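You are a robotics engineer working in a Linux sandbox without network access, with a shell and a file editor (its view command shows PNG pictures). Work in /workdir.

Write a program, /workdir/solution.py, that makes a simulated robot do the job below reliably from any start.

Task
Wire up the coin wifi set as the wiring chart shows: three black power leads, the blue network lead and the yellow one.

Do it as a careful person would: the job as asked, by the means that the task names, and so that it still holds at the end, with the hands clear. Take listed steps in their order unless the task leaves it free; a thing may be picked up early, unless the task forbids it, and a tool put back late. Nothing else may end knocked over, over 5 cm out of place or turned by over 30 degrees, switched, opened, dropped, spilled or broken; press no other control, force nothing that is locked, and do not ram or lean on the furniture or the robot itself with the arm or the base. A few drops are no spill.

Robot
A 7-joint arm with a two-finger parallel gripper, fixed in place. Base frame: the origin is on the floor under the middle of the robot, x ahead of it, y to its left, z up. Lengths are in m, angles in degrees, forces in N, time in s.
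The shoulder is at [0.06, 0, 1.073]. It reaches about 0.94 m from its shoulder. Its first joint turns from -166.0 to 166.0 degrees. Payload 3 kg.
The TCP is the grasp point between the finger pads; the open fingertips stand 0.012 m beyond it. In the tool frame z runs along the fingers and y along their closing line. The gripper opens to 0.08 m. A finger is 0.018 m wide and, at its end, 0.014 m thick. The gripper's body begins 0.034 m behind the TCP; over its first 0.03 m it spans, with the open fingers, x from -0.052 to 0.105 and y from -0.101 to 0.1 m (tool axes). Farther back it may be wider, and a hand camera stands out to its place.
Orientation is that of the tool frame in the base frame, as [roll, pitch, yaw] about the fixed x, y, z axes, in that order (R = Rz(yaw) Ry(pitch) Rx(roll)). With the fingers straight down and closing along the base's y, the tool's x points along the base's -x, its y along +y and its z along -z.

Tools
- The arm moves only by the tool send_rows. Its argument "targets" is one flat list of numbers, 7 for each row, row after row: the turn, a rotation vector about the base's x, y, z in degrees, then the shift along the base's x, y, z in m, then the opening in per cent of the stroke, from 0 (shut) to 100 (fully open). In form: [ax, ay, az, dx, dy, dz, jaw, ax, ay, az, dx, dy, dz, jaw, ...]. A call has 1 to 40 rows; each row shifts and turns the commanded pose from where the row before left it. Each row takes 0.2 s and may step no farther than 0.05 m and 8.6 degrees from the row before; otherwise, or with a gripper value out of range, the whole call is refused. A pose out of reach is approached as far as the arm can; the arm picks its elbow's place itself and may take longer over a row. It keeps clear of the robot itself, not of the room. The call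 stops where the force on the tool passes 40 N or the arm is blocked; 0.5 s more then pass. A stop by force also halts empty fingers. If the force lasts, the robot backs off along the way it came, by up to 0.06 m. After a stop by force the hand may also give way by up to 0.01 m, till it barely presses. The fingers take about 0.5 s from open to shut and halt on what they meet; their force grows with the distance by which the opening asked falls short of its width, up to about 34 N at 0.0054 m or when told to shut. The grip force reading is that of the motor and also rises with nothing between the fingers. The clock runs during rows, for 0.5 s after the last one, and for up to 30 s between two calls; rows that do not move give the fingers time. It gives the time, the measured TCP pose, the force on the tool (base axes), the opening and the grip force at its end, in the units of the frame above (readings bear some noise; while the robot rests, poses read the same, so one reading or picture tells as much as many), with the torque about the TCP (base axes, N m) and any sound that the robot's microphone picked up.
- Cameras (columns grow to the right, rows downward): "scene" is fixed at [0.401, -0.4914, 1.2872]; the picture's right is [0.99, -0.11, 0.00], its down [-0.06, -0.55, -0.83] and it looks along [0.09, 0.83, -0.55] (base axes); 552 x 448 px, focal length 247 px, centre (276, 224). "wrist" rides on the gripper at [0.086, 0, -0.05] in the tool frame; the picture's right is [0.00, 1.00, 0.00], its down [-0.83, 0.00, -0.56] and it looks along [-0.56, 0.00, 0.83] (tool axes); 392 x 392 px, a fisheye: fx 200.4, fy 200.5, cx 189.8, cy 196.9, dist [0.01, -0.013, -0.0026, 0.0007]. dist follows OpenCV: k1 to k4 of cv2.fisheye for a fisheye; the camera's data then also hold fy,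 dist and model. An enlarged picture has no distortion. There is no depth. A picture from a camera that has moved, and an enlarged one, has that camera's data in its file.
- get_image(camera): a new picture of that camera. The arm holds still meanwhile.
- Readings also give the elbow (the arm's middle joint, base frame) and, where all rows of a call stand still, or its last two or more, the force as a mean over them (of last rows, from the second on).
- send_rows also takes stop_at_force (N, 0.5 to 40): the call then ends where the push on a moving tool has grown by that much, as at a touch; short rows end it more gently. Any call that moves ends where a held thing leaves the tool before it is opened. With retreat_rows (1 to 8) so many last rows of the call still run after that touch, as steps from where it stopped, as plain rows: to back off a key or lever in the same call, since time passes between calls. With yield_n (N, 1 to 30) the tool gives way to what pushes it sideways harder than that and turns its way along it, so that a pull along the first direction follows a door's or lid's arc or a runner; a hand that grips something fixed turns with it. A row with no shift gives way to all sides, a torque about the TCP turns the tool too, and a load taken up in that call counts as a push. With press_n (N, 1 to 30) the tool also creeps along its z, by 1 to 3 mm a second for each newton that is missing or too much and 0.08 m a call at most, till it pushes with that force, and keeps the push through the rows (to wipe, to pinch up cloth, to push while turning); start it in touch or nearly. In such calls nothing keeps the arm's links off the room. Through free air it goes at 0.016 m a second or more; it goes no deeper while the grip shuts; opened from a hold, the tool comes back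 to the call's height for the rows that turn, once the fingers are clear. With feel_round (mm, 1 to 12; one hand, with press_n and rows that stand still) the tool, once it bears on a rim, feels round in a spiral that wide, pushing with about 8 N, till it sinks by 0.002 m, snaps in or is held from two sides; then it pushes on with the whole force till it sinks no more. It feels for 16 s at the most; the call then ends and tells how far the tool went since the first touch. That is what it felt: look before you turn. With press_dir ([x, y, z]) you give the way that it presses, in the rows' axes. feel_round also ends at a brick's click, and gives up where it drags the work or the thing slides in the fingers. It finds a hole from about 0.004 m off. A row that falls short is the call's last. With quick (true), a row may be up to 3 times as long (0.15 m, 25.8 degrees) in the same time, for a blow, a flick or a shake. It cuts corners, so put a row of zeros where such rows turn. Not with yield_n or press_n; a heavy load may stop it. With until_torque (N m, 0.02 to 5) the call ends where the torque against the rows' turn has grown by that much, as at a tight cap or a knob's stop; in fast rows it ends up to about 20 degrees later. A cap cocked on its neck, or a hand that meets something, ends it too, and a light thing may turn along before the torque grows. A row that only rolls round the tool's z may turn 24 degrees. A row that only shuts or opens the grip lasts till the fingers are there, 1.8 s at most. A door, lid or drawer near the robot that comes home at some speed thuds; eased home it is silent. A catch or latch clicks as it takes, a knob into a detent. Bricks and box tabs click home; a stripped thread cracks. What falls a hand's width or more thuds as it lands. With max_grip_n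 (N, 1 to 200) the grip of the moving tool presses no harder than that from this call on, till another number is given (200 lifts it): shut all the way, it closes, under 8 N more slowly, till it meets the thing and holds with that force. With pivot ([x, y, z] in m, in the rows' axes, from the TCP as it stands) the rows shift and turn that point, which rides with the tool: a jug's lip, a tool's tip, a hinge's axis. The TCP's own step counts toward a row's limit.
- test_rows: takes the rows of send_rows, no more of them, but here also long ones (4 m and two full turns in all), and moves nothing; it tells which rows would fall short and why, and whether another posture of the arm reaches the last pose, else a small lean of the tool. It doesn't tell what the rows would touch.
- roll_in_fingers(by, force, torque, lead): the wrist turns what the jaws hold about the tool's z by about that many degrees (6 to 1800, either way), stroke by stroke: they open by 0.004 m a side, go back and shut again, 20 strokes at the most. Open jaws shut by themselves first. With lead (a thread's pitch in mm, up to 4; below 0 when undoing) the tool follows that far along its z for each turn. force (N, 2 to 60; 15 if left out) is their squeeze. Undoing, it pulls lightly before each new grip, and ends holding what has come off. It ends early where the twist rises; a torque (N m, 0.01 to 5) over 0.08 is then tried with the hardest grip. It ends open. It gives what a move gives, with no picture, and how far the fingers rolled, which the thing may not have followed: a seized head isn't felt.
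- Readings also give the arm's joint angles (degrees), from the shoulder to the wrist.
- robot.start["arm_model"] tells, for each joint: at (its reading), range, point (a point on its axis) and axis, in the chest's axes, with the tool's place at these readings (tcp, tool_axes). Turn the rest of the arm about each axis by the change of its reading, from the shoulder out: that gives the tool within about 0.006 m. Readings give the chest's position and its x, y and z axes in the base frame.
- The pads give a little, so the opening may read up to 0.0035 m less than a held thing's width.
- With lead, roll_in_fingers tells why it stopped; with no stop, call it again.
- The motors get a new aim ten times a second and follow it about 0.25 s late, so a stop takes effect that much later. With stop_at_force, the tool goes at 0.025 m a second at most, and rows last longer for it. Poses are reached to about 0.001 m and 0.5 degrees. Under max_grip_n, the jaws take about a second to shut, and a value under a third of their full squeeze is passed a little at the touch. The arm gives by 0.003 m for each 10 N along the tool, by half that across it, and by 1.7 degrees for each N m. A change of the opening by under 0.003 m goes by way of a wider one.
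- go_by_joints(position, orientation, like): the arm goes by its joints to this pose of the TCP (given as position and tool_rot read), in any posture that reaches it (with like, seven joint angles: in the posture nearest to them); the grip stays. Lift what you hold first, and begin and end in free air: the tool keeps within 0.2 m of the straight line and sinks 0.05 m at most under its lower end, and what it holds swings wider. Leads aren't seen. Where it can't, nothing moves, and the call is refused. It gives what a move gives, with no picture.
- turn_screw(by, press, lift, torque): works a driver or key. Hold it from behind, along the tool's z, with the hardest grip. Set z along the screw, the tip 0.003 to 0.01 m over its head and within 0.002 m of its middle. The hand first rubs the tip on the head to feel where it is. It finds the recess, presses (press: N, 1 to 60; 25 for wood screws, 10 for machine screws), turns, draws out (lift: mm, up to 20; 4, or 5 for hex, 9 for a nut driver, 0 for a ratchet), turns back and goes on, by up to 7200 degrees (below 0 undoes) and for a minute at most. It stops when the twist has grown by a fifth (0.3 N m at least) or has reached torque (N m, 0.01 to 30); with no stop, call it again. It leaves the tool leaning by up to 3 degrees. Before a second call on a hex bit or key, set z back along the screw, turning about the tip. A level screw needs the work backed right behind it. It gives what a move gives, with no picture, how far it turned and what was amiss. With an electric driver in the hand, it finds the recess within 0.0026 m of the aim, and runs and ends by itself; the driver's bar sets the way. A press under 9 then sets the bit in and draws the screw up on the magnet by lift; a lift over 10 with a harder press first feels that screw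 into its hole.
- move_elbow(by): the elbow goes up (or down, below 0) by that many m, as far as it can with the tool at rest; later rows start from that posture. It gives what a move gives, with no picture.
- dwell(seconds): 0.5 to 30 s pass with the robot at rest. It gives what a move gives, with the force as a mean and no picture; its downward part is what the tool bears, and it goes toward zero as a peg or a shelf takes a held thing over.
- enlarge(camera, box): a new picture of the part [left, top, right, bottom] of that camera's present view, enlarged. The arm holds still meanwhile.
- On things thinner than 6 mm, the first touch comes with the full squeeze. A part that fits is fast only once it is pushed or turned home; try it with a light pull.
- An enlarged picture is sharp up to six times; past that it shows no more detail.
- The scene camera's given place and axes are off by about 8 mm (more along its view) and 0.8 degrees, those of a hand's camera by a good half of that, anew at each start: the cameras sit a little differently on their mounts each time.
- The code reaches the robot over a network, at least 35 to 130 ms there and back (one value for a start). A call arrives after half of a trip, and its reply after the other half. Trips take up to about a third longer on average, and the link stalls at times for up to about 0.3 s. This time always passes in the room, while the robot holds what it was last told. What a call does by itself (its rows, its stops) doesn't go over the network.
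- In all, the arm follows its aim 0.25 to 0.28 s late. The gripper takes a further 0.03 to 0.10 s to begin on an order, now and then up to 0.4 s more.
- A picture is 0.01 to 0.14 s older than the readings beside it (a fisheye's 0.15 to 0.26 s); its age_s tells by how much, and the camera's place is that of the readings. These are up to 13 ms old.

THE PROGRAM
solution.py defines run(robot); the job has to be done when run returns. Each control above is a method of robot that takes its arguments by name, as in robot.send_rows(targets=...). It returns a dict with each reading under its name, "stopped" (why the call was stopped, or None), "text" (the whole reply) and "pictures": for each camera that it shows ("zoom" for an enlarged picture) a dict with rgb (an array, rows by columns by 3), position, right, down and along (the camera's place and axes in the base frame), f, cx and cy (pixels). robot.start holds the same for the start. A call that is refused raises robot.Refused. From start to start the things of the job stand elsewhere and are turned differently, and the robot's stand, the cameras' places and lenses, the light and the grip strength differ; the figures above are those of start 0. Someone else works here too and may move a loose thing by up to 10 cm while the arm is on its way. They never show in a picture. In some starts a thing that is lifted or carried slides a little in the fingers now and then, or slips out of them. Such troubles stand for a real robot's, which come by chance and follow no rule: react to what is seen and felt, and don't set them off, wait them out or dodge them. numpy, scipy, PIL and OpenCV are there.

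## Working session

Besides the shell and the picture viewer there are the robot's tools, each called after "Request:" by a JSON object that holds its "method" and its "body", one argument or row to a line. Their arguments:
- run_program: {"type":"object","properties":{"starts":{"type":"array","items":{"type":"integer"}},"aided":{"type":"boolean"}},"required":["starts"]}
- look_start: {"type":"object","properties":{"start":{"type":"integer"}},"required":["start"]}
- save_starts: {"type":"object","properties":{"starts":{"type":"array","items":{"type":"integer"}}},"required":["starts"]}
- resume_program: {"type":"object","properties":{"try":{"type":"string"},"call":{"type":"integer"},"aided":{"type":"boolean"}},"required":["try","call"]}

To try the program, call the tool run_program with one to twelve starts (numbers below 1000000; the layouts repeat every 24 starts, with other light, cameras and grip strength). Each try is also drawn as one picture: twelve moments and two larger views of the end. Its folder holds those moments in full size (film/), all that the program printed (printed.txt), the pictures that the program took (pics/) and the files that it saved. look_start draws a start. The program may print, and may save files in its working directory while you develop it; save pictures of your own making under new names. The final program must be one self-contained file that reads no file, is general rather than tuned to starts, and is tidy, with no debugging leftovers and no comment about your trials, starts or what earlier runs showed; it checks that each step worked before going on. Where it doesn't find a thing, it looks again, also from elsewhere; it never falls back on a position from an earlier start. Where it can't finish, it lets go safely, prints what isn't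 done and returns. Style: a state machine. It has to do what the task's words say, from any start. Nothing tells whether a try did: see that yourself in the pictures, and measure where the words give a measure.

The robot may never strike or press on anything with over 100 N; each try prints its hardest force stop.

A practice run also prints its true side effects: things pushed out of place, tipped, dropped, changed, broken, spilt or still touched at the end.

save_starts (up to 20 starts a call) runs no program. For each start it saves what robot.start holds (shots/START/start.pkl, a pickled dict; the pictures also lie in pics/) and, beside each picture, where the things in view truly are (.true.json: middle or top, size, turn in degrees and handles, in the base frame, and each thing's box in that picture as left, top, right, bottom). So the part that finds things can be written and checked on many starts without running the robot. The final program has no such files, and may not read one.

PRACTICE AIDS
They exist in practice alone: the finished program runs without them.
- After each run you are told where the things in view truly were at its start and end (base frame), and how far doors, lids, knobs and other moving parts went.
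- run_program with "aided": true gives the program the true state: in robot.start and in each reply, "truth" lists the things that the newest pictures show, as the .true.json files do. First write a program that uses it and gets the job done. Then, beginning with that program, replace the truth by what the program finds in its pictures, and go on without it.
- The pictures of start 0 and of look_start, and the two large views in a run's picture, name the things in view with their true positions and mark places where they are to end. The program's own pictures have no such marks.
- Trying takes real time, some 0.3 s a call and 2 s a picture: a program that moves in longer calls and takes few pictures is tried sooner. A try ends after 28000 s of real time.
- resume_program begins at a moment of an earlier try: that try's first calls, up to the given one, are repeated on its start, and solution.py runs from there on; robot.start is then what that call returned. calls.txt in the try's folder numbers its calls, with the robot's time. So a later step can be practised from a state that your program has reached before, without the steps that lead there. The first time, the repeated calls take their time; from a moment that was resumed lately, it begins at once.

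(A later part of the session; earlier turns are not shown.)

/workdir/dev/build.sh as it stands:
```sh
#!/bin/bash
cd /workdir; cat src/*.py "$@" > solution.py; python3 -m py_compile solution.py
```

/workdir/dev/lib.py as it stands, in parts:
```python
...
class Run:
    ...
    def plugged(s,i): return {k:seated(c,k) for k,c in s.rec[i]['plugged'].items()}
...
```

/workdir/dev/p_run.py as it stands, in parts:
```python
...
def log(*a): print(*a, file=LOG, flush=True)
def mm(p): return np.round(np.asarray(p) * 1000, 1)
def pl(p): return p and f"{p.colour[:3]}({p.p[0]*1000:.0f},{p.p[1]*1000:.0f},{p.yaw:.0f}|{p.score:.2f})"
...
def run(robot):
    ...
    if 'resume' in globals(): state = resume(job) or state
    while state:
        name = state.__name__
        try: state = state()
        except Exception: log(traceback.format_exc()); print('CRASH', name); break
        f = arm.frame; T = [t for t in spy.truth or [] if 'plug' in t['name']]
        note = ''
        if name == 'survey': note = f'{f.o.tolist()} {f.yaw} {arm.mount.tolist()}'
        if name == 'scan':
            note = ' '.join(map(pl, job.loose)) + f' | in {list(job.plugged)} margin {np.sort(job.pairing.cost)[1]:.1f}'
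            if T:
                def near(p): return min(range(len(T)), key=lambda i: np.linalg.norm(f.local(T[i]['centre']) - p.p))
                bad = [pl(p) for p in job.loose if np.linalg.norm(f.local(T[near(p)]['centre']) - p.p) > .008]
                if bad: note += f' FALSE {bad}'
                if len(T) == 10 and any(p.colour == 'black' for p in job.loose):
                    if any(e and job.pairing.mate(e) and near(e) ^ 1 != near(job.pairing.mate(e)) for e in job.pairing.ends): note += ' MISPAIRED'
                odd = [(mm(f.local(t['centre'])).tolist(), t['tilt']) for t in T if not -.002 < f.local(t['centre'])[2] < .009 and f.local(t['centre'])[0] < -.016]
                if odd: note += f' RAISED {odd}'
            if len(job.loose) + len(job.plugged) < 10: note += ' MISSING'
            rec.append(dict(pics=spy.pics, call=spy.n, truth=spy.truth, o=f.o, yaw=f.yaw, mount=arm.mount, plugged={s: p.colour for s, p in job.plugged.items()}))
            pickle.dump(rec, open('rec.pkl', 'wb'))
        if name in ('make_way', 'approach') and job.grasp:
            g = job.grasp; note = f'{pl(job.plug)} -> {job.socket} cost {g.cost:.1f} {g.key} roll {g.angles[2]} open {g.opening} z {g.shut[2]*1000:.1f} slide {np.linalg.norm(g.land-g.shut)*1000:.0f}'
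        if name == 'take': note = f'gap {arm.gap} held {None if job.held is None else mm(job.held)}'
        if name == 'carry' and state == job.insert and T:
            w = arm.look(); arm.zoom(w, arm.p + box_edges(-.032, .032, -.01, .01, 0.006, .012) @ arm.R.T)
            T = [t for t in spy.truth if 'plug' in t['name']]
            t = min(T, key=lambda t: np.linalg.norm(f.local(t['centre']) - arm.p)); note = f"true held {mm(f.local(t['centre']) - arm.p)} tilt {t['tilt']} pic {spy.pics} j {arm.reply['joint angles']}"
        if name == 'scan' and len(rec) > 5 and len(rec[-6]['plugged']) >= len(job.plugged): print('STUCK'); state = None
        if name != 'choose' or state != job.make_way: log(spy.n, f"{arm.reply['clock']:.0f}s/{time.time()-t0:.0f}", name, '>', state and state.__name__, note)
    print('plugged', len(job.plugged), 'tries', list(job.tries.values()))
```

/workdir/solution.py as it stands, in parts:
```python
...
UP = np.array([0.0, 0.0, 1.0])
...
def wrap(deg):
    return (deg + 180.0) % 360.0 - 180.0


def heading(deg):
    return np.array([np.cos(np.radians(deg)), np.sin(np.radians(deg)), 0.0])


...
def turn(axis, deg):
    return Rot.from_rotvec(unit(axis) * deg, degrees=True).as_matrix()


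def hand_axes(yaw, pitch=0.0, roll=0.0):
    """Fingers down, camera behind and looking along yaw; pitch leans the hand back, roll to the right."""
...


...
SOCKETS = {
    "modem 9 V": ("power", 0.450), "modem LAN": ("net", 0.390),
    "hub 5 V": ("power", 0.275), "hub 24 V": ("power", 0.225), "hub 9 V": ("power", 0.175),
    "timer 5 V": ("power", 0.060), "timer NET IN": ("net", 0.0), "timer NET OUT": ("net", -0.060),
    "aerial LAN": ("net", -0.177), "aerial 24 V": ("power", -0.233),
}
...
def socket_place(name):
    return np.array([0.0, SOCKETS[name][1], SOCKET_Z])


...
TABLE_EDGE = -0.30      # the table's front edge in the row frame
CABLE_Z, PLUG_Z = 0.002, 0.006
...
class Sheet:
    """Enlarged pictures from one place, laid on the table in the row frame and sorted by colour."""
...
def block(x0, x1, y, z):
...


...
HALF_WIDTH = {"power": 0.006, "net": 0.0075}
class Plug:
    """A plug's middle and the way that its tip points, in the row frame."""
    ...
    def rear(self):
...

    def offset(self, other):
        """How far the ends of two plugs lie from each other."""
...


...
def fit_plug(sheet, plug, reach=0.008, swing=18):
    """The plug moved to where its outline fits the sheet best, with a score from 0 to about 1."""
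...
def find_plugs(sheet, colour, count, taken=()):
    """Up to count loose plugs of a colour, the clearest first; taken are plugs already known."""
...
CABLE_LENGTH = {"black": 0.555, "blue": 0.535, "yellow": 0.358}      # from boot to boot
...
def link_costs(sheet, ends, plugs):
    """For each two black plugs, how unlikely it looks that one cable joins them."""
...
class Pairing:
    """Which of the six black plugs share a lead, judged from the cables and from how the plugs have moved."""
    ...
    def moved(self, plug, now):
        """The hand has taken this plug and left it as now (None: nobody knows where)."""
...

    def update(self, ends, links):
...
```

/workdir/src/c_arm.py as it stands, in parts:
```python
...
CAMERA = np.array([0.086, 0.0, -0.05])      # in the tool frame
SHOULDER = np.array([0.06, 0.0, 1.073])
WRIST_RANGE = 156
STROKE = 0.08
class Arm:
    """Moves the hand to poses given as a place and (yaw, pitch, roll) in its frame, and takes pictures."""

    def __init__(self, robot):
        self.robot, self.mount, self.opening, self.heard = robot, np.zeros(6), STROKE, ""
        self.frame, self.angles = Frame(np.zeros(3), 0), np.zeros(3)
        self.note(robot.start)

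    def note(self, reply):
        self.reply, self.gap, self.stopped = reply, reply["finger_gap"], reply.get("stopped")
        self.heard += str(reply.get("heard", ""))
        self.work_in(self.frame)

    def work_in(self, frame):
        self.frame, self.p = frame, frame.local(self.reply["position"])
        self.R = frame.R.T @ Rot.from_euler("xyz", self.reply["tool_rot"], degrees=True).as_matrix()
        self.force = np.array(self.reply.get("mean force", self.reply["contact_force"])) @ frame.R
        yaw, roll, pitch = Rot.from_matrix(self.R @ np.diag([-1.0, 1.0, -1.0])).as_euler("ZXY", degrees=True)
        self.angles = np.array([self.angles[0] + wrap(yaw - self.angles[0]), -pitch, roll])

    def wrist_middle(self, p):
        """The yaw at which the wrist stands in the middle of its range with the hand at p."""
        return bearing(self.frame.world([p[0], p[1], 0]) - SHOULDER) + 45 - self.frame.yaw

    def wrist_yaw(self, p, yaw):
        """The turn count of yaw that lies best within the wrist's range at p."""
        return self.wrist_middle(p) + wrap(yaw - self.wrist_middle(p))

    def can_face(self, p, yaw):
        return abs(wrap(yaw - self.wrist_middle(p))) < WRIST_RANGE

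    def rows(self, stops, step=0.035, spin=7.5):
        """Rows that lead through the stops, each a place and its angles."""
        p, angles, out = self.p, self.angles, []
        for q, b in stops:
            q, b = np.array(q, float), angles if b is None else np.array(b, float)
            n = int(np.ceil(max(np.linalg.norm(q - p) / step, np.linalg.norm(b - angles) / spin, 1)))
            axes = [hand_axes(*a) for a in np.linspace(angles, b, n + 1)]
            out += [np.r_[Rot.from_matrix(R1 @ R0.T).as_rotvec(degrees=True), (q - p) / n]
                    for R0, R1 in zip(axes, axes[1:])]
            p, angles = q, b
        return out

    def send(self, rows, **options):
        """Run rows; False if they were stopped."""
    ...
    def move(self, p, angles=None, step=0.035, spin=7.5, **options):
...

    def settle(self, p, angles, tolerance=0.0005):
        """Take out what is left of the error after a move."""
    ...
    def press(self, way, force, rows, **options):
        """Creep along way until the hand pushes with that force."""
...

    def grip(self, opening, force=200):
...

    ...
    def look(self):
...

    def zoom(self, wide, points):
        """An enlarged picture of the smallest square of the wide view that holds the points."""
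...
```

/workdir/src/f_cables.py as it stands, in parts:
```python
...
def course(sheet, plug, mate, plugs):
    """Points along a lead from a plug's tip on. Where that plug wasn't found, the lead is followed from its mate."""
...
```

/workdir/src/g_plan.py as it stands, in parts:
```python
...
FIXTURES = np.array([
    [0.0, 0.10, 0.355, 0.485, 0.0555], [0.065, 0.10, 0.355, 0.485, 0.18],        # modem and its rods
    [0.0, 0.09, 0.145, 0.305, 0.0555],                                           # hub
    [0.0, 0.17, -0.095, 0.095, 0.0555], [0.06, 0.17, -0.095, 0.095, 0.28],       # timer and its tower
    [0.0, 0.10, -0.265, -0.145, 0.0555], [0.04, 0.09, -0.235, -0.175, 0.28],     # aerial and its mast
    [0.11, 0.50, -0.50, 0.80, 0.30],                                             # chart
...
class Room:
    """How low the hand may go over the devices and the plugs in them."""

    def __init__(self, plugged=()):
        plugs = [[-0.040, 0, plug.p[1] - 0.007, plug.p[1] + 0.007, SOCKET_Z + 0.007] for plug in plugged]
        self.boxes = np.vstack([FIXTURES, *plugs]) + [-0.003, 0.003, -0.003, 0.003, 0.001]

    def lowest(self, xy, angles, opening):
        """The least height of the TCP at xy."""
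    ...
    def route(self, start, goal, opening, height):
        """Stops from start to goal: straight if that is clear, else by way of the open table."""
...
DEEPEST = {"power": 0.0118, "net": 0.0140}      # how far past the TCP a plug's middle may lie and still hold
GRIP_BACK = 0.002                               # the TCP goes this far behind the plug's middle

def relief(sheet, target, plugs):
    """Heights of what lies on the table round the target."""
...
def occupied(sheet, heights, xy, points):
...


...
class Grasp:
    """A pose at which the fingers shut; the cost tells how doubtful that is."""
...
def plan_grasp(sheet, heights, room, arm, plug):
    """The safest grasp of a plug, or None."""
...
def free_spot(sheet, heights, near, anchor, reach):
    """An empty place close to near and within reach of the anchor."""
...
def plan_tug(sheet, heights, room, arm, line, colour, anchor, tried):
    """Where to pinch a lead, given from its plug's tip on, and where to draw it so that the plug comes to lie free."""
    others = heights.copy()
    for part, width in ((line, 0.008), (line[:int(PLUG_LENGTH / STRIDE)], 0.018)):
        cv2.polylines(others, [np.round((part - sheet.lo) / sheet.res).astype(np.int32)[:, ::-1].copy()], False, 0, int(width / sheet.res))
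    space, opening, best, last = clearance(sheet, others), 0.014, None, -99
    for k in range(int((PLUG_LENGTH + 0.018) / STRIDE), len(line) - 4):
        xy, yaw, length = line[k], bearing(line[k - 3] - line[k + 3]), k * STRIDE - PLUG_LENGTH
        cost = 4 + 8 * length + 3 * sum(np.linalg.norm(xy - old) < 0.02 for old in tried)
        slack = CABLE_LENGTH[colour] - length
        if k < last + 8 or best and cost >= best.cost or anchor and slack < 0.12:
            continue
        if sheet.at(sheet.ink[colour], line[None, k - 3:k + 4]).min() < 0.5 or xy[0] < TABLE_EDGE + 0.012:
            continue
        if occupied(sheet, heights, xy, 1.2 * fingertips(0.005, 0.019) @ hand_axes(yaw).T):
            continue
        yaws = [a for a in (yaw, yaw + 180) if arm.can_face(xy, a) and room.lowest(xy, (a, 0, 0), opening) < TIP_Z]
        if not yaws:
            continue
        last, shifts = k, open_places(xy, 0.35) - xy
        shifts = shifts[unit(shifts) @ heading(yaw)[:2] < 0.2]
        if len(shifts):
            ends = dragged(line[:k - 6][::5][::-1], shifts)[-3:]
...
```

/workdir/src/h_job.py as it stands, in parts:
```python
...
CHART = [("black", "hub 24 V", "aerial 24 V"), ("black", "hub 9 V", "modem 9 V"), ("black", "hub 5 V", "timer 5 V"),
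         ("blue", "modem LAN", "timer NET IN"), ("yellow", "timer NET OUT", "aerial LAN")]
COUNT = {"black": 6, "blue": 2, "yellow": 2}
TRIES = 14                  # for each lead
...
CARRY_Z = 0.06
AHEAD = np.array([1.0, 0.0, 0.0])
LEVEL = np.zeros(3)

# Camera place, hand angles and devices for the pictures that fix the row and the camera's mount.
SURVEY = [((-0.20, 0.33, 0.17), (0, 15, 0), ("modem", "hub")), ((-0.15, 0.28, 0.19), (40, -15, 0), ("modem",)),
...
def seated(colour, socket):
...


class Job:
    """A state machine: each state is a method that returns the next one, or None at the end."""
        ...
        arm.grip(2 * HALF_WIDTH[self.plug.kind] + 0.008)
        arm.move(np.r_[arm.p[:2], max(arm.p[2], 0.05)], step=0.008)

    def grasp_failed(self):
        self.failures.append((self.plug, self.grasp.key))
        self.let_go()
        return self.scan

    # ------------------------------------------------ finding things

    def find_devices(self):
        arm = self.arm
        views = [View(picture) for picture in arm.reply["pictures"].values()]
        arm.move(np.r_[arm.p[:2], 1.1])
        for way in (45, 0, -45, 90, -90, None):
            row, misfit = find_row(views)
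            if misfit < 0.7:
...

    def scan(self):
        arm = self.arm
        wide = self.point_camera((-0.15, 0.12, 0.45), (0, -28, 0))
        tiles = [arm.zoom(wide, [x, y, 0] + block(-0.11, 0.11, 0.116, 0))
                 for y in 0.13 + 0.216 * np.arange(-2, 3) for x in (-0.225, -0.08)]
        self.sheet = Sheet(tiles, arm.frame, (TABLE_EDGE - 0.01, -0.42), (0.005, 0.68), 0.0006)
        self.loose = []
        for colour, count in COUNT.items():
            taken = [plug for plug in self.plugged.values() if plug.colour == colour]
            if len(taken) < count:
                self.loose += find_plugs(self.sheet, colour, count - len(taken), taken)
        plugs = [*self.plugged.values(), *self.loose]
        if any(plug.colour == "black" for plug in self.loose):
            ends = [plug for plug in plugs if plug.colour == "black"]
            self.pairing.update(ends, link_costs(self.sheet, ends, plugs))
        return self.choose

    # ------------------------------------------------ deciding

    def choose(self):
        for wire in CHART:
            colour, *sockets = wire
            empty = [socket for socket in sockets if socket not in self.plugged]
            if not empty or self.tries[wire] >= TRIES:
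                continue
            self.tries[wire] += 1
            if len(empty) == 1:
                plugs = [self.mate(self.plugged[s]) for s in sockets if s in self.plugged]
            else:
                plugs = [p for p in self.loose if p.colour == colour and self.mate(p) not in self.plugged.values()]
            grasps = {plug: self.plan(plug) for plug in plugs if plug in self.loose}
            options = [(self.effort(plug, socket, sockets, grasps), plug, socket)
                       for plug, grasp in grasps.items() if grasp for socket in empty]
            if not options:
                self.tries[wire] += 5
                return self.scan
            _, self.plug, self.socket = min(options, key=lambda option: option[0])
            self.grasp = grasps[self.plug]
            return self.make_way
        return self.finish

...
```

View /workdir/v/a.png

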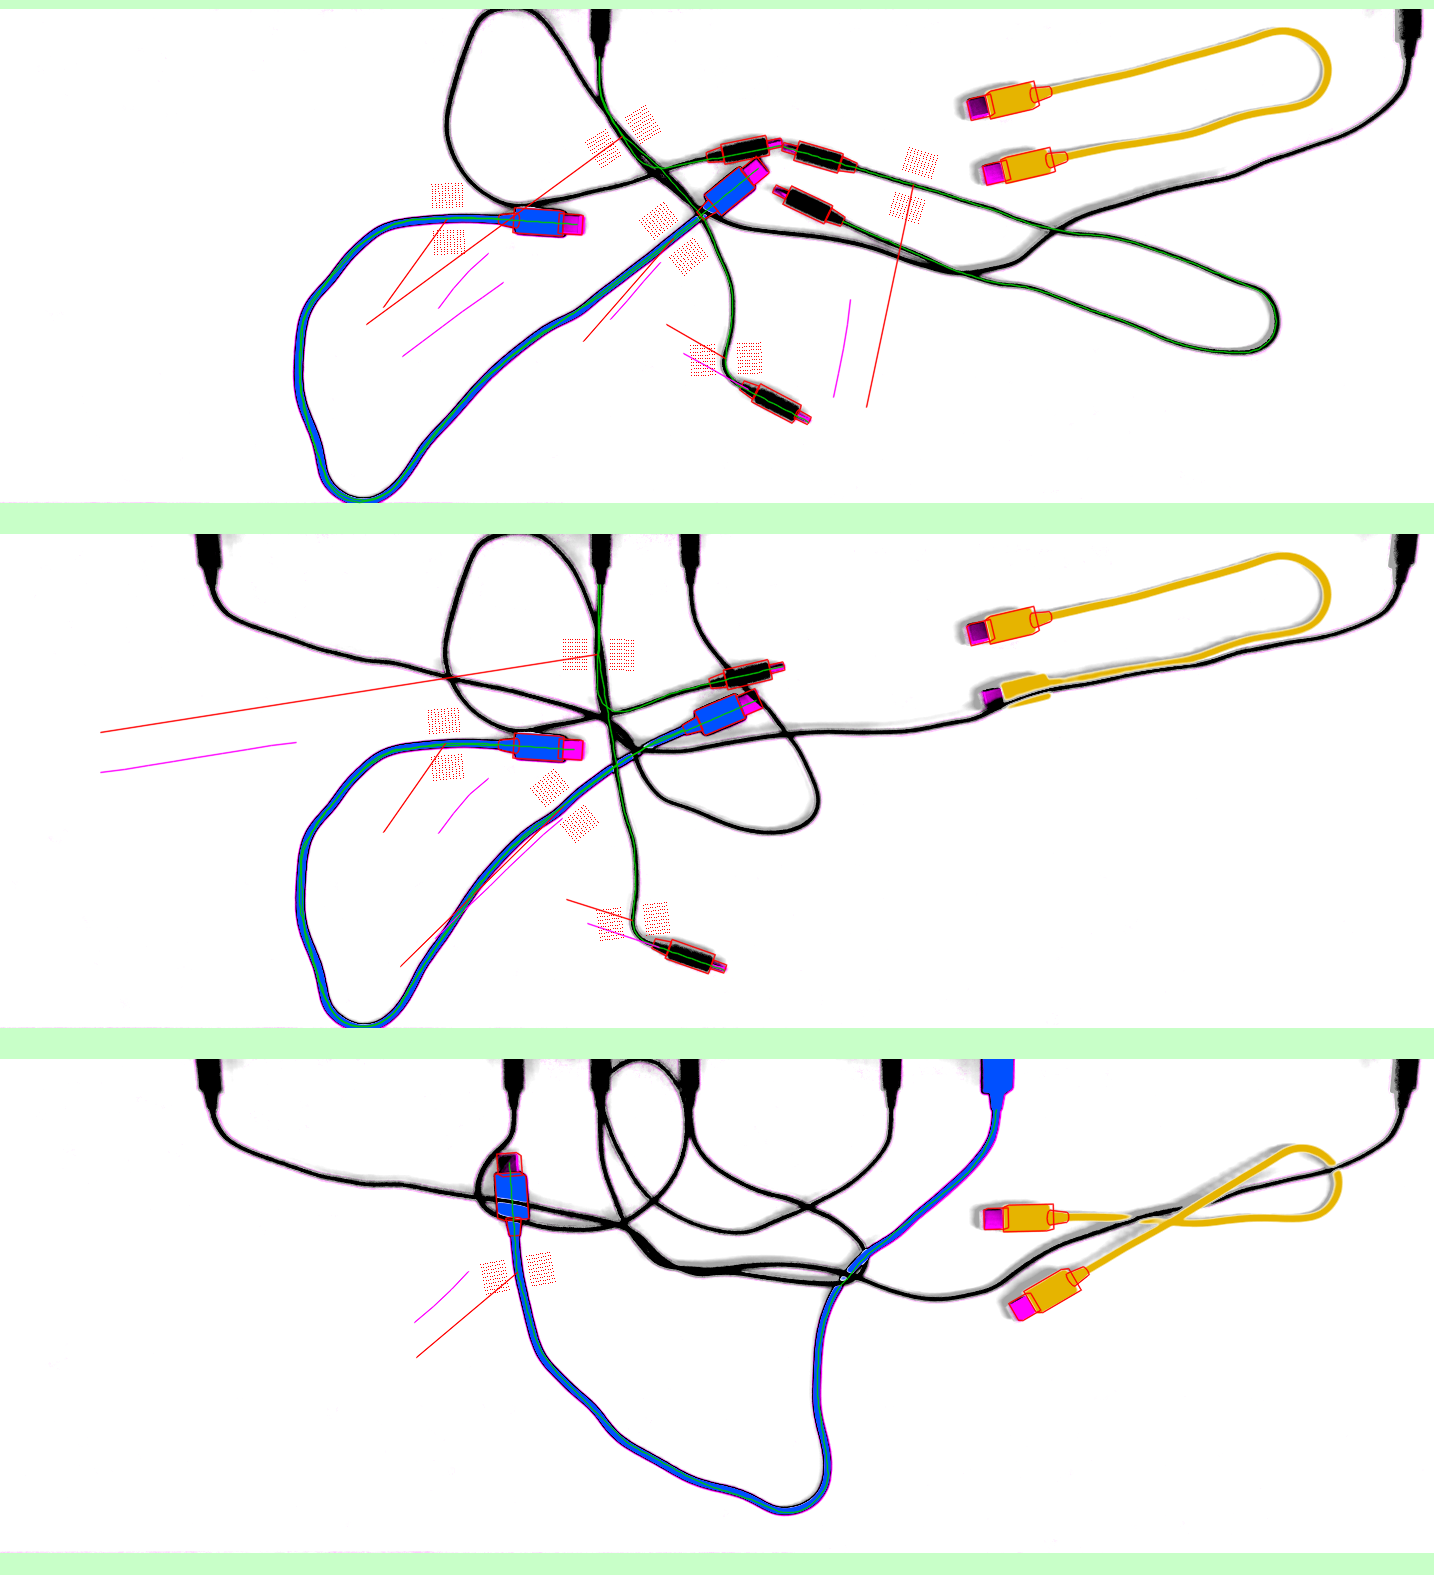

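```bash
cd /workdir && python3 - <<'E'
f='src/g_plan.py'; s=open(f).read()
s=s.replace('''        self.boxes = np.vstack([FIXTURES, *plugs]) + [-0.003, 0.003, -0.003, 0.003, 0.001]
''','''        self.plugged = list(plugged)
        self.boxes = np.vstack([FIXTURES, *plugs]) + [-0.003, 0.003, -0.003, 0.003, 0.001]
''')
s=s.replace('''        if occupied(sheet, heights, xy, 1.2 *''','''        if any(np.linalg.norm(xy - plug.rear()[:2] + [0.02, 0]) < 0.03 for plug in room.plugged):
            continue
        if occupied(sheet, heights, xy, 1.2 *''')
s=s.replace('''    def __init__(self, plugged=()):
        plugs =''','''    def __init__(self, plugged):
        plugs =''')
open(f,'w').write(s)
f='src/c_arm.py'; s=open(f).read()
s=s.replace("WRIST_RANGE = 156","WRIST_RANGE = 170")
open(f,'w').write(s)

f='src/h_job.py'; s=open(f).read()
a=s.index('    def __init__(self, robot):'); b=s.index('    # ------------------------------------------------ finding things')
s=s[:a]+'''    def __init__(self, robot):
        self.arm, self.pairing = Arm(robot), Pairing()
        self.plugged, self.loose = {}, []           # plugs by their socket, and those on the table
        self.doubtful, self.felt = [], set()        # sockets to be checked by touch, and those that were
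        self.failures, self.pinches = [], []        # plugs that could not be taken, and spots that were pinched
        self.tries, self.idle_looks = {wire: 0 for wire in CHART}, 0
        self.sheet = self.plug = self.socket = self.grasp = self.held = None

    # ------------------------------------------------ helpers

    def room(self, *more):
        return Room([*self.plugged.values(), *more])

    def plugs(self):
        return [*self.plugged.values(), *self.loose]

    def mate(self, plug):
        if plug.colour == "black":
            return self.pairing.mate(plug)
        return next((p for p in self.plugs() if p.colour == plug.colour and p is not plug), None)

    def anchor(self, mate):
        return mate if mate in self.plugged.values() else None

    def plan(self, plug, room=None):
        grasp = plan_grasp(self.sheet, relief(self.sheet, plug, self.plugs()), room or self.room(), self.arm, plug)
        if grasp:
            grasp.cost += TUG_COST * sum(old.offset(plug) < 0.01 for old in self.failures)
        return grasp

    def plan_tug(self, plug, mate):
        line, heights = course(self.sheet, plug, mate, self.plugs()), relief(self.sheet, plug, self.plugs())
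        return plan_tug(self.sheet, heights, self.room(), self.arm, line, (plug or mate).colour, self.anchor(mate), self.pinches)

    def travel(self, p, angles, height=0.085, step=0.035, **options):
        arm = self.arm
        angles = np.r_[arm.wrist_yaw(p, angles[0]), angles[1:]]
        stops = self.room().route((arm.p, arm.angles), (p, angles), arm.opening, height)
        return arm.send(arm.rows(stops, step), **options) and np.linalg.norm(arm.p - p) < 0.01

    def point_camera(self, place, angles):
        self.travel(np.array(place) - hand_axes(*angles) @ CAMERA, angles)
        return self.arm.look()

    def come_down(self, grasp):
        """Lower the open fingers into a grasp; False if something is in the way."""
        arm, above = self.arm, grasp.p + 0.014 * UP
        arm.opening, angles = grasp.opening, np.r_[arm.wrist_yaw(above, grasp.angles[0]), grasp.angles[1:]]
        if not (self.travel(above + 0.012 * UP, angles, height=0.07) and arm.settle(above, angles)):
            return False
        if abs(arm.angles - angles).max() > 3:
            return False
        if arm.move(grasp.p, angles, step=0.0012, stop_at_force=3) and np.linalg.norm(grasp.p - arm.p) > 0.0006:
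            arm.move(grasp.p, angles, stop_at_force=3)
        return arm.p[2] < grasp.p[2] + 0.0018

    def shut_on_plug(self):
        """Shut lightly, and squeeze only if the plug alone is between the fingers."""
        for force in (8, 200):
            self.arm.grip(0, force)
            if not -0.003 < self.arm.gap - 2 * HALF_WIDTH[self.plug.kind] < 0.0012:
                return False
        return True

    def holding(self):
        return self.arm.gap > 0.007

    def let_go(self, opening):
        """Open so far, rise clear of the devices and open fully, so that nothing rides along."""
        arm = self.arm
        arm.grip(opening)
        arm.move(np.r_[arm.p[:2], max(arm.p[2], 0.075)], step=0.012)
        arm.grip(STROKE)

'''+s[b:]
a=s.index('    def scan(self):')
s=s[:a]+'''    def scan(self):
        """Look over the whole table, from another place each time that a look has led to nothing."""
        arm, place = self.arm, LOOKOUTS[self.idle_looks % len(LOOKOUTS)]
        wide = self.point_camera(place, (0, -28, 0))
        tiles = [arm.zoom(wide, [x, y, 0] + block(-0.11, 0.11, 0.116, 0))
                 for y in place[1] + 0.216 * np.arange(-2, 3) for x in (-0.225, -0.08)]
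        self.sheet = Sheet(tiles, arm.frame, (TABLE_EDGE - 0.01, place[1] - 0.54), (0.005, place[1] + 0.54), 0.0006)
        pops, arm.heard = arm.heard.count("pop"), ""
        if pops:
            self.felt.clear()
        bare = [socket for socket, plug in self.plugged.items()
                if socket not in self.felt and fit_plug(self.sheet, plug, 0.006, 6).score < 0.05]
        self.doubtful = list(self.plugged) if pops > len(bare) else bare
        return self.check_socket if self.doubtful else self.sort_out

    def sort_out(self):
        """Find the loose plugs, and which of the black ones belong together."""
        self.loose = []
        for colour, count in COUNT.items():
            taken = [plug for plug in self.plugged.values() if plug.colour == colour]
            if len(taken) < count:
                self.loose += find_plugs(self.sheet, colour, count - len(taken), taken)
        if sum(plug.colour == "black" for plug in self.plugged.values()) < COUNT["black"]:
            ends = [plug for plug in self.plugs() if plug.colour == "black"]
            self.pairing.update(ends, link_costs(self.sheet, ends, self.plugs()))
        return self.choose

    # ------------------------------------------------ deciding

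    def choose(self):
        """Go on with the first open lead; only if a second look brings no way to do so, turn to a later one."""
        wires = [wire for wire in CHART if not set(wire[1:]) <= set(self.plugged) and self.tries[wire] < TRIES]
        for wire in wires if self.idle_looks else wires[:1]:
            state = self.next_step(wire[0], wire[1:])
            if state:
                self.tries[wire], self.idle_looks = self.tries[wire] + 1, 0
                return state
        self.idle_looks += 1
        return self.scan if wires and self.idle_looks < len(LOOKOUTS) else self.finish

    def next_step(self, colour, sockets):
        """The state that brings one lead on: take one of its plugs, or else draw one into the open."""
        empty = [socket for socket in sockets if socket not in self.plugged]
        if len(empty) == 1:
            pairs = [(self.mate(self.plugged[s]), self.plugged[s]) for s in sockets if s in self.plugged]
        else:
            pairs = [(p, self.mate(p)) for p in self.loose if p.colour == colour and not self.anchor(self.mate(p))]
        pairs = [(plug, mate) for plug, mate in pairs if plug in self.loose or plug is None and self.idle_looks]
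        grasps = {plug: self.plan(plug) for plug, _ in pairs if plug}
        takes = [(grasp.cost, plug) for plug, grasp in grasps.items() if grasp]
        limit = max(TUG_COST, min((cost for cost, _ in takes), default=np.inf))
        if limit > TUG_COST:
            tugs = [(self.plan_tug(plug, mate), plug) for plug, mate in pairs]
            tugs = [(tug, plug) for tug, plug in tugs if tug and tug.cost < limit]
            if tugs:
                self.grasp, self.plug = min(tugs, key=lambda option: option[0].cost)
                return self.tug
        options = [(plug, socket) for cost, plug in takes if cost <= limit for socket in empty]
        if not options:
            return None
        self.plug, self.socket = min(options, key=lambda option: self.effort(*option, sockets, grasps))
        self.grasp = grasps[self.plug]
        return self.make_way

    def effort(self, plug, socket, sockets, grasps):
        """Lower for a short carry that clears the strip by the devices and leaves the other plug easy to take."""
        cost, mate = 0.2 * grasps[plug].cost + 4 * abs(plug.p[1] - SOCKETS[socket][1]), self.mate(plug)
        if mate in grasps:
            other = next(s for s in sockets if s != socket)
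            drag = np.linalg.norm(mate.p - socket_place(socket)) - CABLE_LENGTH[plug.colour] + 0.15
            cost += 0.4 * min(grasps[mate].cost if grasps[mate] else np.inf, 6) - 6 * (plug.p[0] + mate.p[0] + 0.3)
            cost += 4 * abs(mate.p[1] - SOCKETS[other][1]) + 15 * max(drag, 0)
        elif len(grasps) > 1:
            cost += 6
        return cost

    def make_way(self):
        """First lay aside any plug that the next one would shut in."""
        future = seated(self.plug.colour, self.socket)
        for plug in self.loose:
            if plug is not self.plug and np.linalg.norm(plug.p - future.p) < 0.08 and not self.plan(plug, self.room(future)):
                grasp = self.plan(plug)
                if grasp and grasp.cost < 8:
                    self.plug, self.socket, self.grasp = plug, None, grasp
                    break
        return self.approach

    # ------------------------------------------------ handling a lead

    def tug(self):
        """Pinch the cable lightly and draw its plug out into the open."""
        arm, grasp = self.arm, self.grasp
        self.pinches.append(grasp.p[:2])
        if self.come_down(grasp):
            arm.grip(0.002)
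            if 0.0028 < arm.gap < 0.005:
                self.pairing.moved(self.plug, None)
                arm.move(np.r_[arm.p[:2], 0.032], step=0.005, stop_at_force=5)
                if self.travel(np.r_[grasp.goal, 0.032], grasp.angles, height=0.032, step=0.005, stop_at_force=5):
                    arm.move(np.r_[arm.p[:2], 0.022], step=0.003, stop_at_force=3)
        self.let_go(0.02)
        return self.scan

    def approach(self):
        """Look at the plug again from close by, and plan its grasp from that."""
        arm, plug, room = self.arm, self.plug, self.room()
        angles, arm.opening = np.array([self.grasp.angles[0], 0, 0]), self.grasp.opening
        for ahead in (0.045, 0.02, 0.0):
            p = np.r_[(plug.p + ahead * heading(angles[0]))[:2], 0.085]
            if room.lowest(p, angles, arm.opening) < 0.07:
                break
        self.travel(p, angles)
        view = arm.zoom(arm.look(), plug.p + block(-0.05, 0.05, 0.05, 0) @ turn(UP, plug.yaw).T)
        sheet = Sheet([view], arm.frame, plug.p[:2] - 0.07, plug.p[:2] + 0.07, 0.0004)
        seen = fit_plug(sheet, plug, swing=12)
        if seen.score < 0.3 or seen.offset(plug) > 0.008:
            self.failures.append(plug)
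            return self.scan
        others = [Plug(p.colour, p.p + seen.p - plug.p, p.yaw) for p in self.plugs() if p is not plug]
        grasp = plan_grasp(sheet, relief(sheet, seen, [seen, *others]), room, arm, seen)
        if not grasp or grasp.cost > max(self.grasp.cost + 3, TUG_COST):
            self.failures.append(plug)
            return self.choose
        plug.p, plug.yaw, self.grasp = seen.p, seen.yaw, grasp
        return self.take

    def take(self):
        arm, plug = self.arm, self.plug
        self.pairing.moved(plug, plug)
        if self.come_down(self.grasp) and self.shut_on_plug():
            self.held = np.array([(plug.p - arm.p) @ heading(plug.yaw), 0, (plug.p[2] - arm.p[2]) / -arm.R[2, 2]])
            arm.move(np.r_[arm.p[:2], 0.035], step=0.006)
            if self.holding():
                return self.carry if self.socket and not self.grasp.backwards else self.lay_down
        self.failures.append(plug)
        self.let_go(self.grasp.opening)
        return self.scan

    def carry(self):
        arm, before = self.arm, seated(self.plug.colour, self.socket).p - self.held - 0.02 * AHEAD
        if self.travel(np.r_[-0.075, before[1], CARRY_Z], LEVEL, height=CARRY_Z, step=0.02):
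            if arm.move(before, LEVEL, step=0.008) and arm.settle(before, LEVEL) and self.holding():
                return self.insert
        return self.lay_down

    def insert(self):
        """Push the plug in, feeling for the hole if need be, until it snaps home."""
        arm, snaps = self.arm, self.arm.heard.count("snap")
        arm.move(arm.p + 0.027 * AHEAD, step=0.0015, stop_at_force=16)
        for spiral in (4, 7):
            if arm.heard.count("snap") == snaps and self.holding():
                arm.press(AHEAD, 18, 10, feel_round=spiral)
        return self.try_hold if arm.heard.count("snap") > snaps else self.withdraw

    def try_hold(self):
        """A plug that is home stands a light pull."""
        arm, x = self.arm, self.arm.p[0]
        arm.press(-AHEAD, 3, 5)
        if arm.p[0] < x - 0.005 or not self.holding():
            return self.withdraw
        arm.move(arm.p + 0.008 * AHEAD, step=0.001, stop_at_force=14)
        self.plugged[self.socket] = seated(self.plug.colour, self.socket)
        self.pairing.moved(self.plug, self.plugged[self.socket])
        self.let_go(2 * HALF_WIDTH[self.plug.kind] + 0.008)
        return self.check_socket if self.doubtful else self.scan

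    def withdraw(self):
        self.arm.move(np.r_[-0.05, self.arm.p[1:]], step=0.005)
        return self.lay_down

    def lay_down(self):
        """Put the plug on a free spot, turned towards the devices, from where it can be taken afresh."""
        arm, plug, flip = self.arm, self.plug, 180 * self.grasp.backwards
        if self.holding():
            anchor, reach = self.anchor(self.mate(plug)), CABLE_LENGTH[plug.colour] - 0.08
            spot = free_spot(self.sheet, relief(self.sheet, plug, self.plugs()), arm.p, anchor, reach)
            yaw = arm.angles[0] - np.clip(wrap(arm.angles[0] + flip), -60, 60)
            self.travel(np.r_[spot, 0.035], (yaw if arm.can_face(spot, yaw) else arm.angles[0], 0, 0), height=CARRY_Z, step=0.02)
        if self.holding():
            arm.move(np.r_[arm.p[:2], PLUG_Z + 0.001 - self.held[2]], step=0.002, stop_at_force=3)
        laid = Plug(plug.colour, np.r_[arm.p[:2], PLUG_Z], arm.angles[0] + flip)
        self.pairing.moved(plug, laid if self.holding() else None)
        self.let_go(0.045 if arm.p[0] < -0.07 else 0.024)
        return self.scan

    def check_socket(self):
        """Feel for a plug that may have been pulled out, and push it home if it is there."""
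        arm, self.socket = self.arm, self.doubtful.pop()
        self.plug, self.held = self.plugged.pop(self.socket), np.array([0.004, 0, -0.007])
        self.grasp = Grasp(0, self.plug.p - self.held, LEVEL, 2 * HALF_WIDTH[self.plug.kind] + 0.01)
        self.felt.add(self.socket)
        reached = self.come_down(self.grasp)
        if reached and self.shut_on_plug():
            arm.move(arm.p + 0.01 * AHEAD, step=0.001, stop_at_force=14)
            return self.try_hold
        if not reached or self.holding():
            self.plugged[self.socket] = self.plug
        else:
            self.pairing.moved(self.plug, None)
        self.let_go(self.grasp.opening)
        return self.check_socket if self.doubtful else self.scan

    def finish(self):
        for colour, *sockets in CHART:
            if not set(sockets) <= set(self.plugged):
                print(f"Not done: the {colour} lead from {sockets[0]} to {sockets[1]}.")


def run(robot):
    state = Job(robot).find_devices
    while state:
        state = state()
'''
s=s.replace('''LEVEL = np.zeros(3)
''','''LEVEL = np.zeros(3)
LOOKOUTS = [(-0.15, 0.12, 0.45), (-0.21, 0.19, 0.45), (-0.19, 0.05, 0.45)]      # camera places over the table
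''')
open(f,'w').write(s)
f='src/g_plan.py'; s=open(f).read()
s=s.replace('''GRIP_BACK = 0.002 ''','''TUG_COST = 4.2                                  # a grasp more doubtful than this is worse than a tug at the cable
GRIP_BACK = 0.002 ''')
s=s.replace("cost = 4 + 8 * length","cost = TUG_COST + 8 * length")
open(f,'w').write(s)

f='dev/p_run.py'; s=open(f).read()
s=s.replace("if name == 'scan':\n","if name == 'sort_out':\n")
s=s.replace("""note = f'{pl(job.plug)} -> {job.socket} cost {g.cost:.1f} {g.key} roll {g.angles[2]} open {g.opening} z {g.shut[2]*1000:.1f} slide {np.linalg.norm(g.land-g.shut)*1000:.0f}'""",
"""note = f'{pl(job.plug)} -> {job.socket} cost {g.cost:.1f} {"BACK" * g.backwards} roll {g.angles[2]:.0f} z {g.p[2]*1000:.1f}'
        if name == 'tug': g = job.grasp; note = f'{pl(job.plug)} cost {g.cost:.1f} at {mm(g.p[:2])} to {mm(g.goal)}'
        if name == 'scan' and job.doubtful: note = str(job.doubtful)""")
s=s.replace("if name == 'scan' and len(rec) > 5 and len(rec[-6]['plugged'])","if name == 'sort_out' and len(rec) > 8 and len(rec[-9]['plugged'])")
s=s.replace("if name != 'choose' or state != job.make_way: log(","if (name, state and state.__name__) not in (('choose', 'make_way'), ('scan', 'sort_out'), ('choose', 'tug')): log(")
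open(f,'w').write(s)
E
cat > dev/lg.sh <<'E'
#!/bin/bash
# full log without routine lines
sed -e 's/stopped in row \([0-9]*\): the force on the tool changed by as much as was asked; the commanded p/FS\1 /' -e "s/'stop_at_force'/saf/;s/'press_n'/press/;s/'feel_round'/feel/;s/'max_grip_n'/grip/;s/it sank and bears again, or is held from two sides; the commanded pose/sank/;s/| in \[.*\]\( margin\)/\1/" /workdir/runs/$1*/log.txt | grep -v -e 'insert > try_hold' -e 'try_hold > scan' -e 'make_way > app' -e 'grip: 200} .* 0.0[278][0-9]*  $'
E
cat > dev/sl.sh <<'E'
#!/bin/bash
# short log: states only, plus unusual calls
for d in /workdir/runs/$1*; do echo "== $(basename $d)"; /workdir/dev/lg.sh $(basename $d) | python3 -c "
import sys,re
for l in sys.stdin:
    l=l.rstrip()
    if l.startswith('   '):
        if re.search(r'feel|pop|thud|limit|blocked|left|short|crack',l): print('   ',l.strip()[:170])
        continue
    if re.search(r'find_devices > survey|survey > scan|take > carry|finish',l): continue
    m=re.match(r'(\d+) (\S+) sort_out > choose (.*?) ?margin (\S+)(.*)',l)
    if m:
        if m[5].strip() or float(m[4])<8 and 'bla' in m[3]: print(m[1],'scan',m[3] if 'MISSING' in m[5] or 'FALSE' in m[5] else '', 'margin',m[4],m[5])
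        continue
    m=re.match(r'(\d+) \S+ carry > insert true held (\[.*?\]) tilt (\d+)',l)
    if m:
        h=[float(x) for x in m[2][1:-1].split()]
        if abs(int(m[3])-90)>5 or abs(h[1])>1 or not -1.5<h[0]<4.5: print(m[1],'held',h,m[3])
        continue
    if 'carry > insert' in l: continue
    print(re.sub(r' \d+s/\d+','',l).replace('approach > take ','').replace(' roll 0 z 13.2','')[:200])
"; tail -1 $d/log.txt | cut -c1-30; done
E
chmod +x dev/*.sh; dev/build.sh dev/p_run.py; python3 -m pyflakes solution.py 2>&1 | head
```

```text
python3.13: No module named pyflakes
```

Request:
{"method": "run_program", "body": {
  "starts": [34,27],
  "aided": true
}}

```text
start 34: the program ran to its end; ended at 732 s after 616 calls; force stops 0; side effects: none; picture: runs/014_start34/film.png
truly, at the start (base frame, m): power lead middle [0.261, 0.566, 0.743]; power lead middle [0.426, 0.288, 0.744]; power plug middle [0.293, 0.38, 0.746], turned 47.0 degrees; power plug middle [0.321, 0.412, 0.746], turned 50.0 degrees; power lead middle [0.114, 0.374, 0.697]; power plug middle [0.243, 0.301, 0.746], turned 69.0 degrees; power plug middle [0.247, 0.34, 0.746], turned 75.0 degrees; blue network lead middle [0.136, 0.614, 0.743]; blue network plug middle [0.219, 0.477, 0.746], turned -142.0 degrees; blue network plug middle [0.246, 0.503, 0.746], turned -137.0 degrees; yellow network lead middle [0.479, 0.273, 0.744]; yellow network plug middle [0.422, 0.378, 0.746], turned 13.0 degrees; yellow network plug middle [0.468, 0.38, 0.746], turned 29.0 degrees
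truly, at the end (base frame, m): power lead middle [0.143, 0.519, 0.745]; power plug middle [0.293, 0.51, 0.746], turned 80.0 degrees; power plug middle [0.311, 0.523, 0.746], turned 93.0 degrees; power lead middle [0.441, 0.341, 0.758]; power plug middle [0.667, 0.246, 0.766], turned -46.0 degrees; power plug middle [0.344, 0.57, 0.766], turned -44.0 degrees; power lead middle [0.359, 0.356, 0.751]; power plug middle [0.379, 0.533, 0.766], turned 139.0 degrees; power plug middle [0.318, 0.477, 0.746], turned -161.0 degrees; blue network lead middle [0.258, 0.461, 0.749]; blue network plug middle [0.503, 0.413, 0.766], turned -49.0 degrees; blue network plug middle [0.204, 0.647, 0.746], turned -40.0 degrees; yellow network lead middle [0.397, 0.313, 0.75]; yellow network plug middle [0.408, 0.431, 0.747], turned -20.0 degrees; yellow network plug middle [0.475, 0.333, 0.75], turned -56.0 degrees
STUCK
plugged 4 tries [2, 2, 2, 7, 0]

start 27: the program ran to its end; ended at 768 s after 682 calls; force stops 1, the hardest at 40 N; side effects: none; picture: runs/014_start27/film.png
truly, at the start (base frame, m): power lead middle [0.117, 0.664, 0.742]; power plug middle [0.205, 0.538, 0.746], turned -153.0 degrees; power plug middle [0.241, 0.556, 0.746], turned -153.0 degrees; power lead middle [0.332, 0.312, 0.742]; power plug middle [0.237, 0.444, 0.746], turned 29.0 degrees; power plug middle [0.272, 0.463, 0.746], turned 29.0 degrees; power lead middle [0.007, 0.494, 0.742]; power plug middle [0.113, 0.371, 0.746], turned -132.0 degrees; power plug middle [0.14, 0.401, 0.746], turned -132.0 degrees; blue network lead middle [-0.012, 0.63, 0.742]; blue network plug middle [0.102, 0.52, 0.746], turned -127.0 degrees; blue network plug middle [0.126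, 0.552, 0.746], turned -127.0 degrees; yellow network lead middle [0.459, 0.331, 0.743]; yellow network plug middle [0.353, 0.373, 0.746], turned 58.0 degrees; yellow network plug middle [0.374, 0.407, 0.746], turned 58.0 degrees
truly, at the end (base frame, m): power lead middle [0.212, 0.578, 0.752]; power plug middle [0.354, 0.489, 0.766], turned -45.0 degrees; power plug middle [0.202, 0.641, 0.766], turned -44.0 degrees; power lead middle [0.33, 0.371, 0.748]; power plug middle [0.238, 0.605, 0.765], turned -43.0 degrees; power plug middle [0.561, 0.282, 0.766], turned -46.0 degrees; power lead middle [0.119, 0.645, 0.754]; power plug middle [0.079, 0.764, 0.766], turned -45.0 degrees; power plug middle [0.273, 0.57, 0.766], turned -45.0 degrees; blue network lead middle [0.178, 0.504, 0.749]; blue network plug middle [0.398, 0.447, 0.766], turned -45.0 degrees; blue network plug middle [0.122, 0.723, 0.766], turned -45.0 degrees; yellow network lead middle [0.563, 0.103, 0.743]; yellow network plug middle [0.477, 0.185, 0.746], turned 45.0 degrees; yellow network plug middle [0.48, 0.16, 0.746], turned 67.0 degrees
STUCK
plugged 8 tries [2, 3, 3, 6, 6]
```

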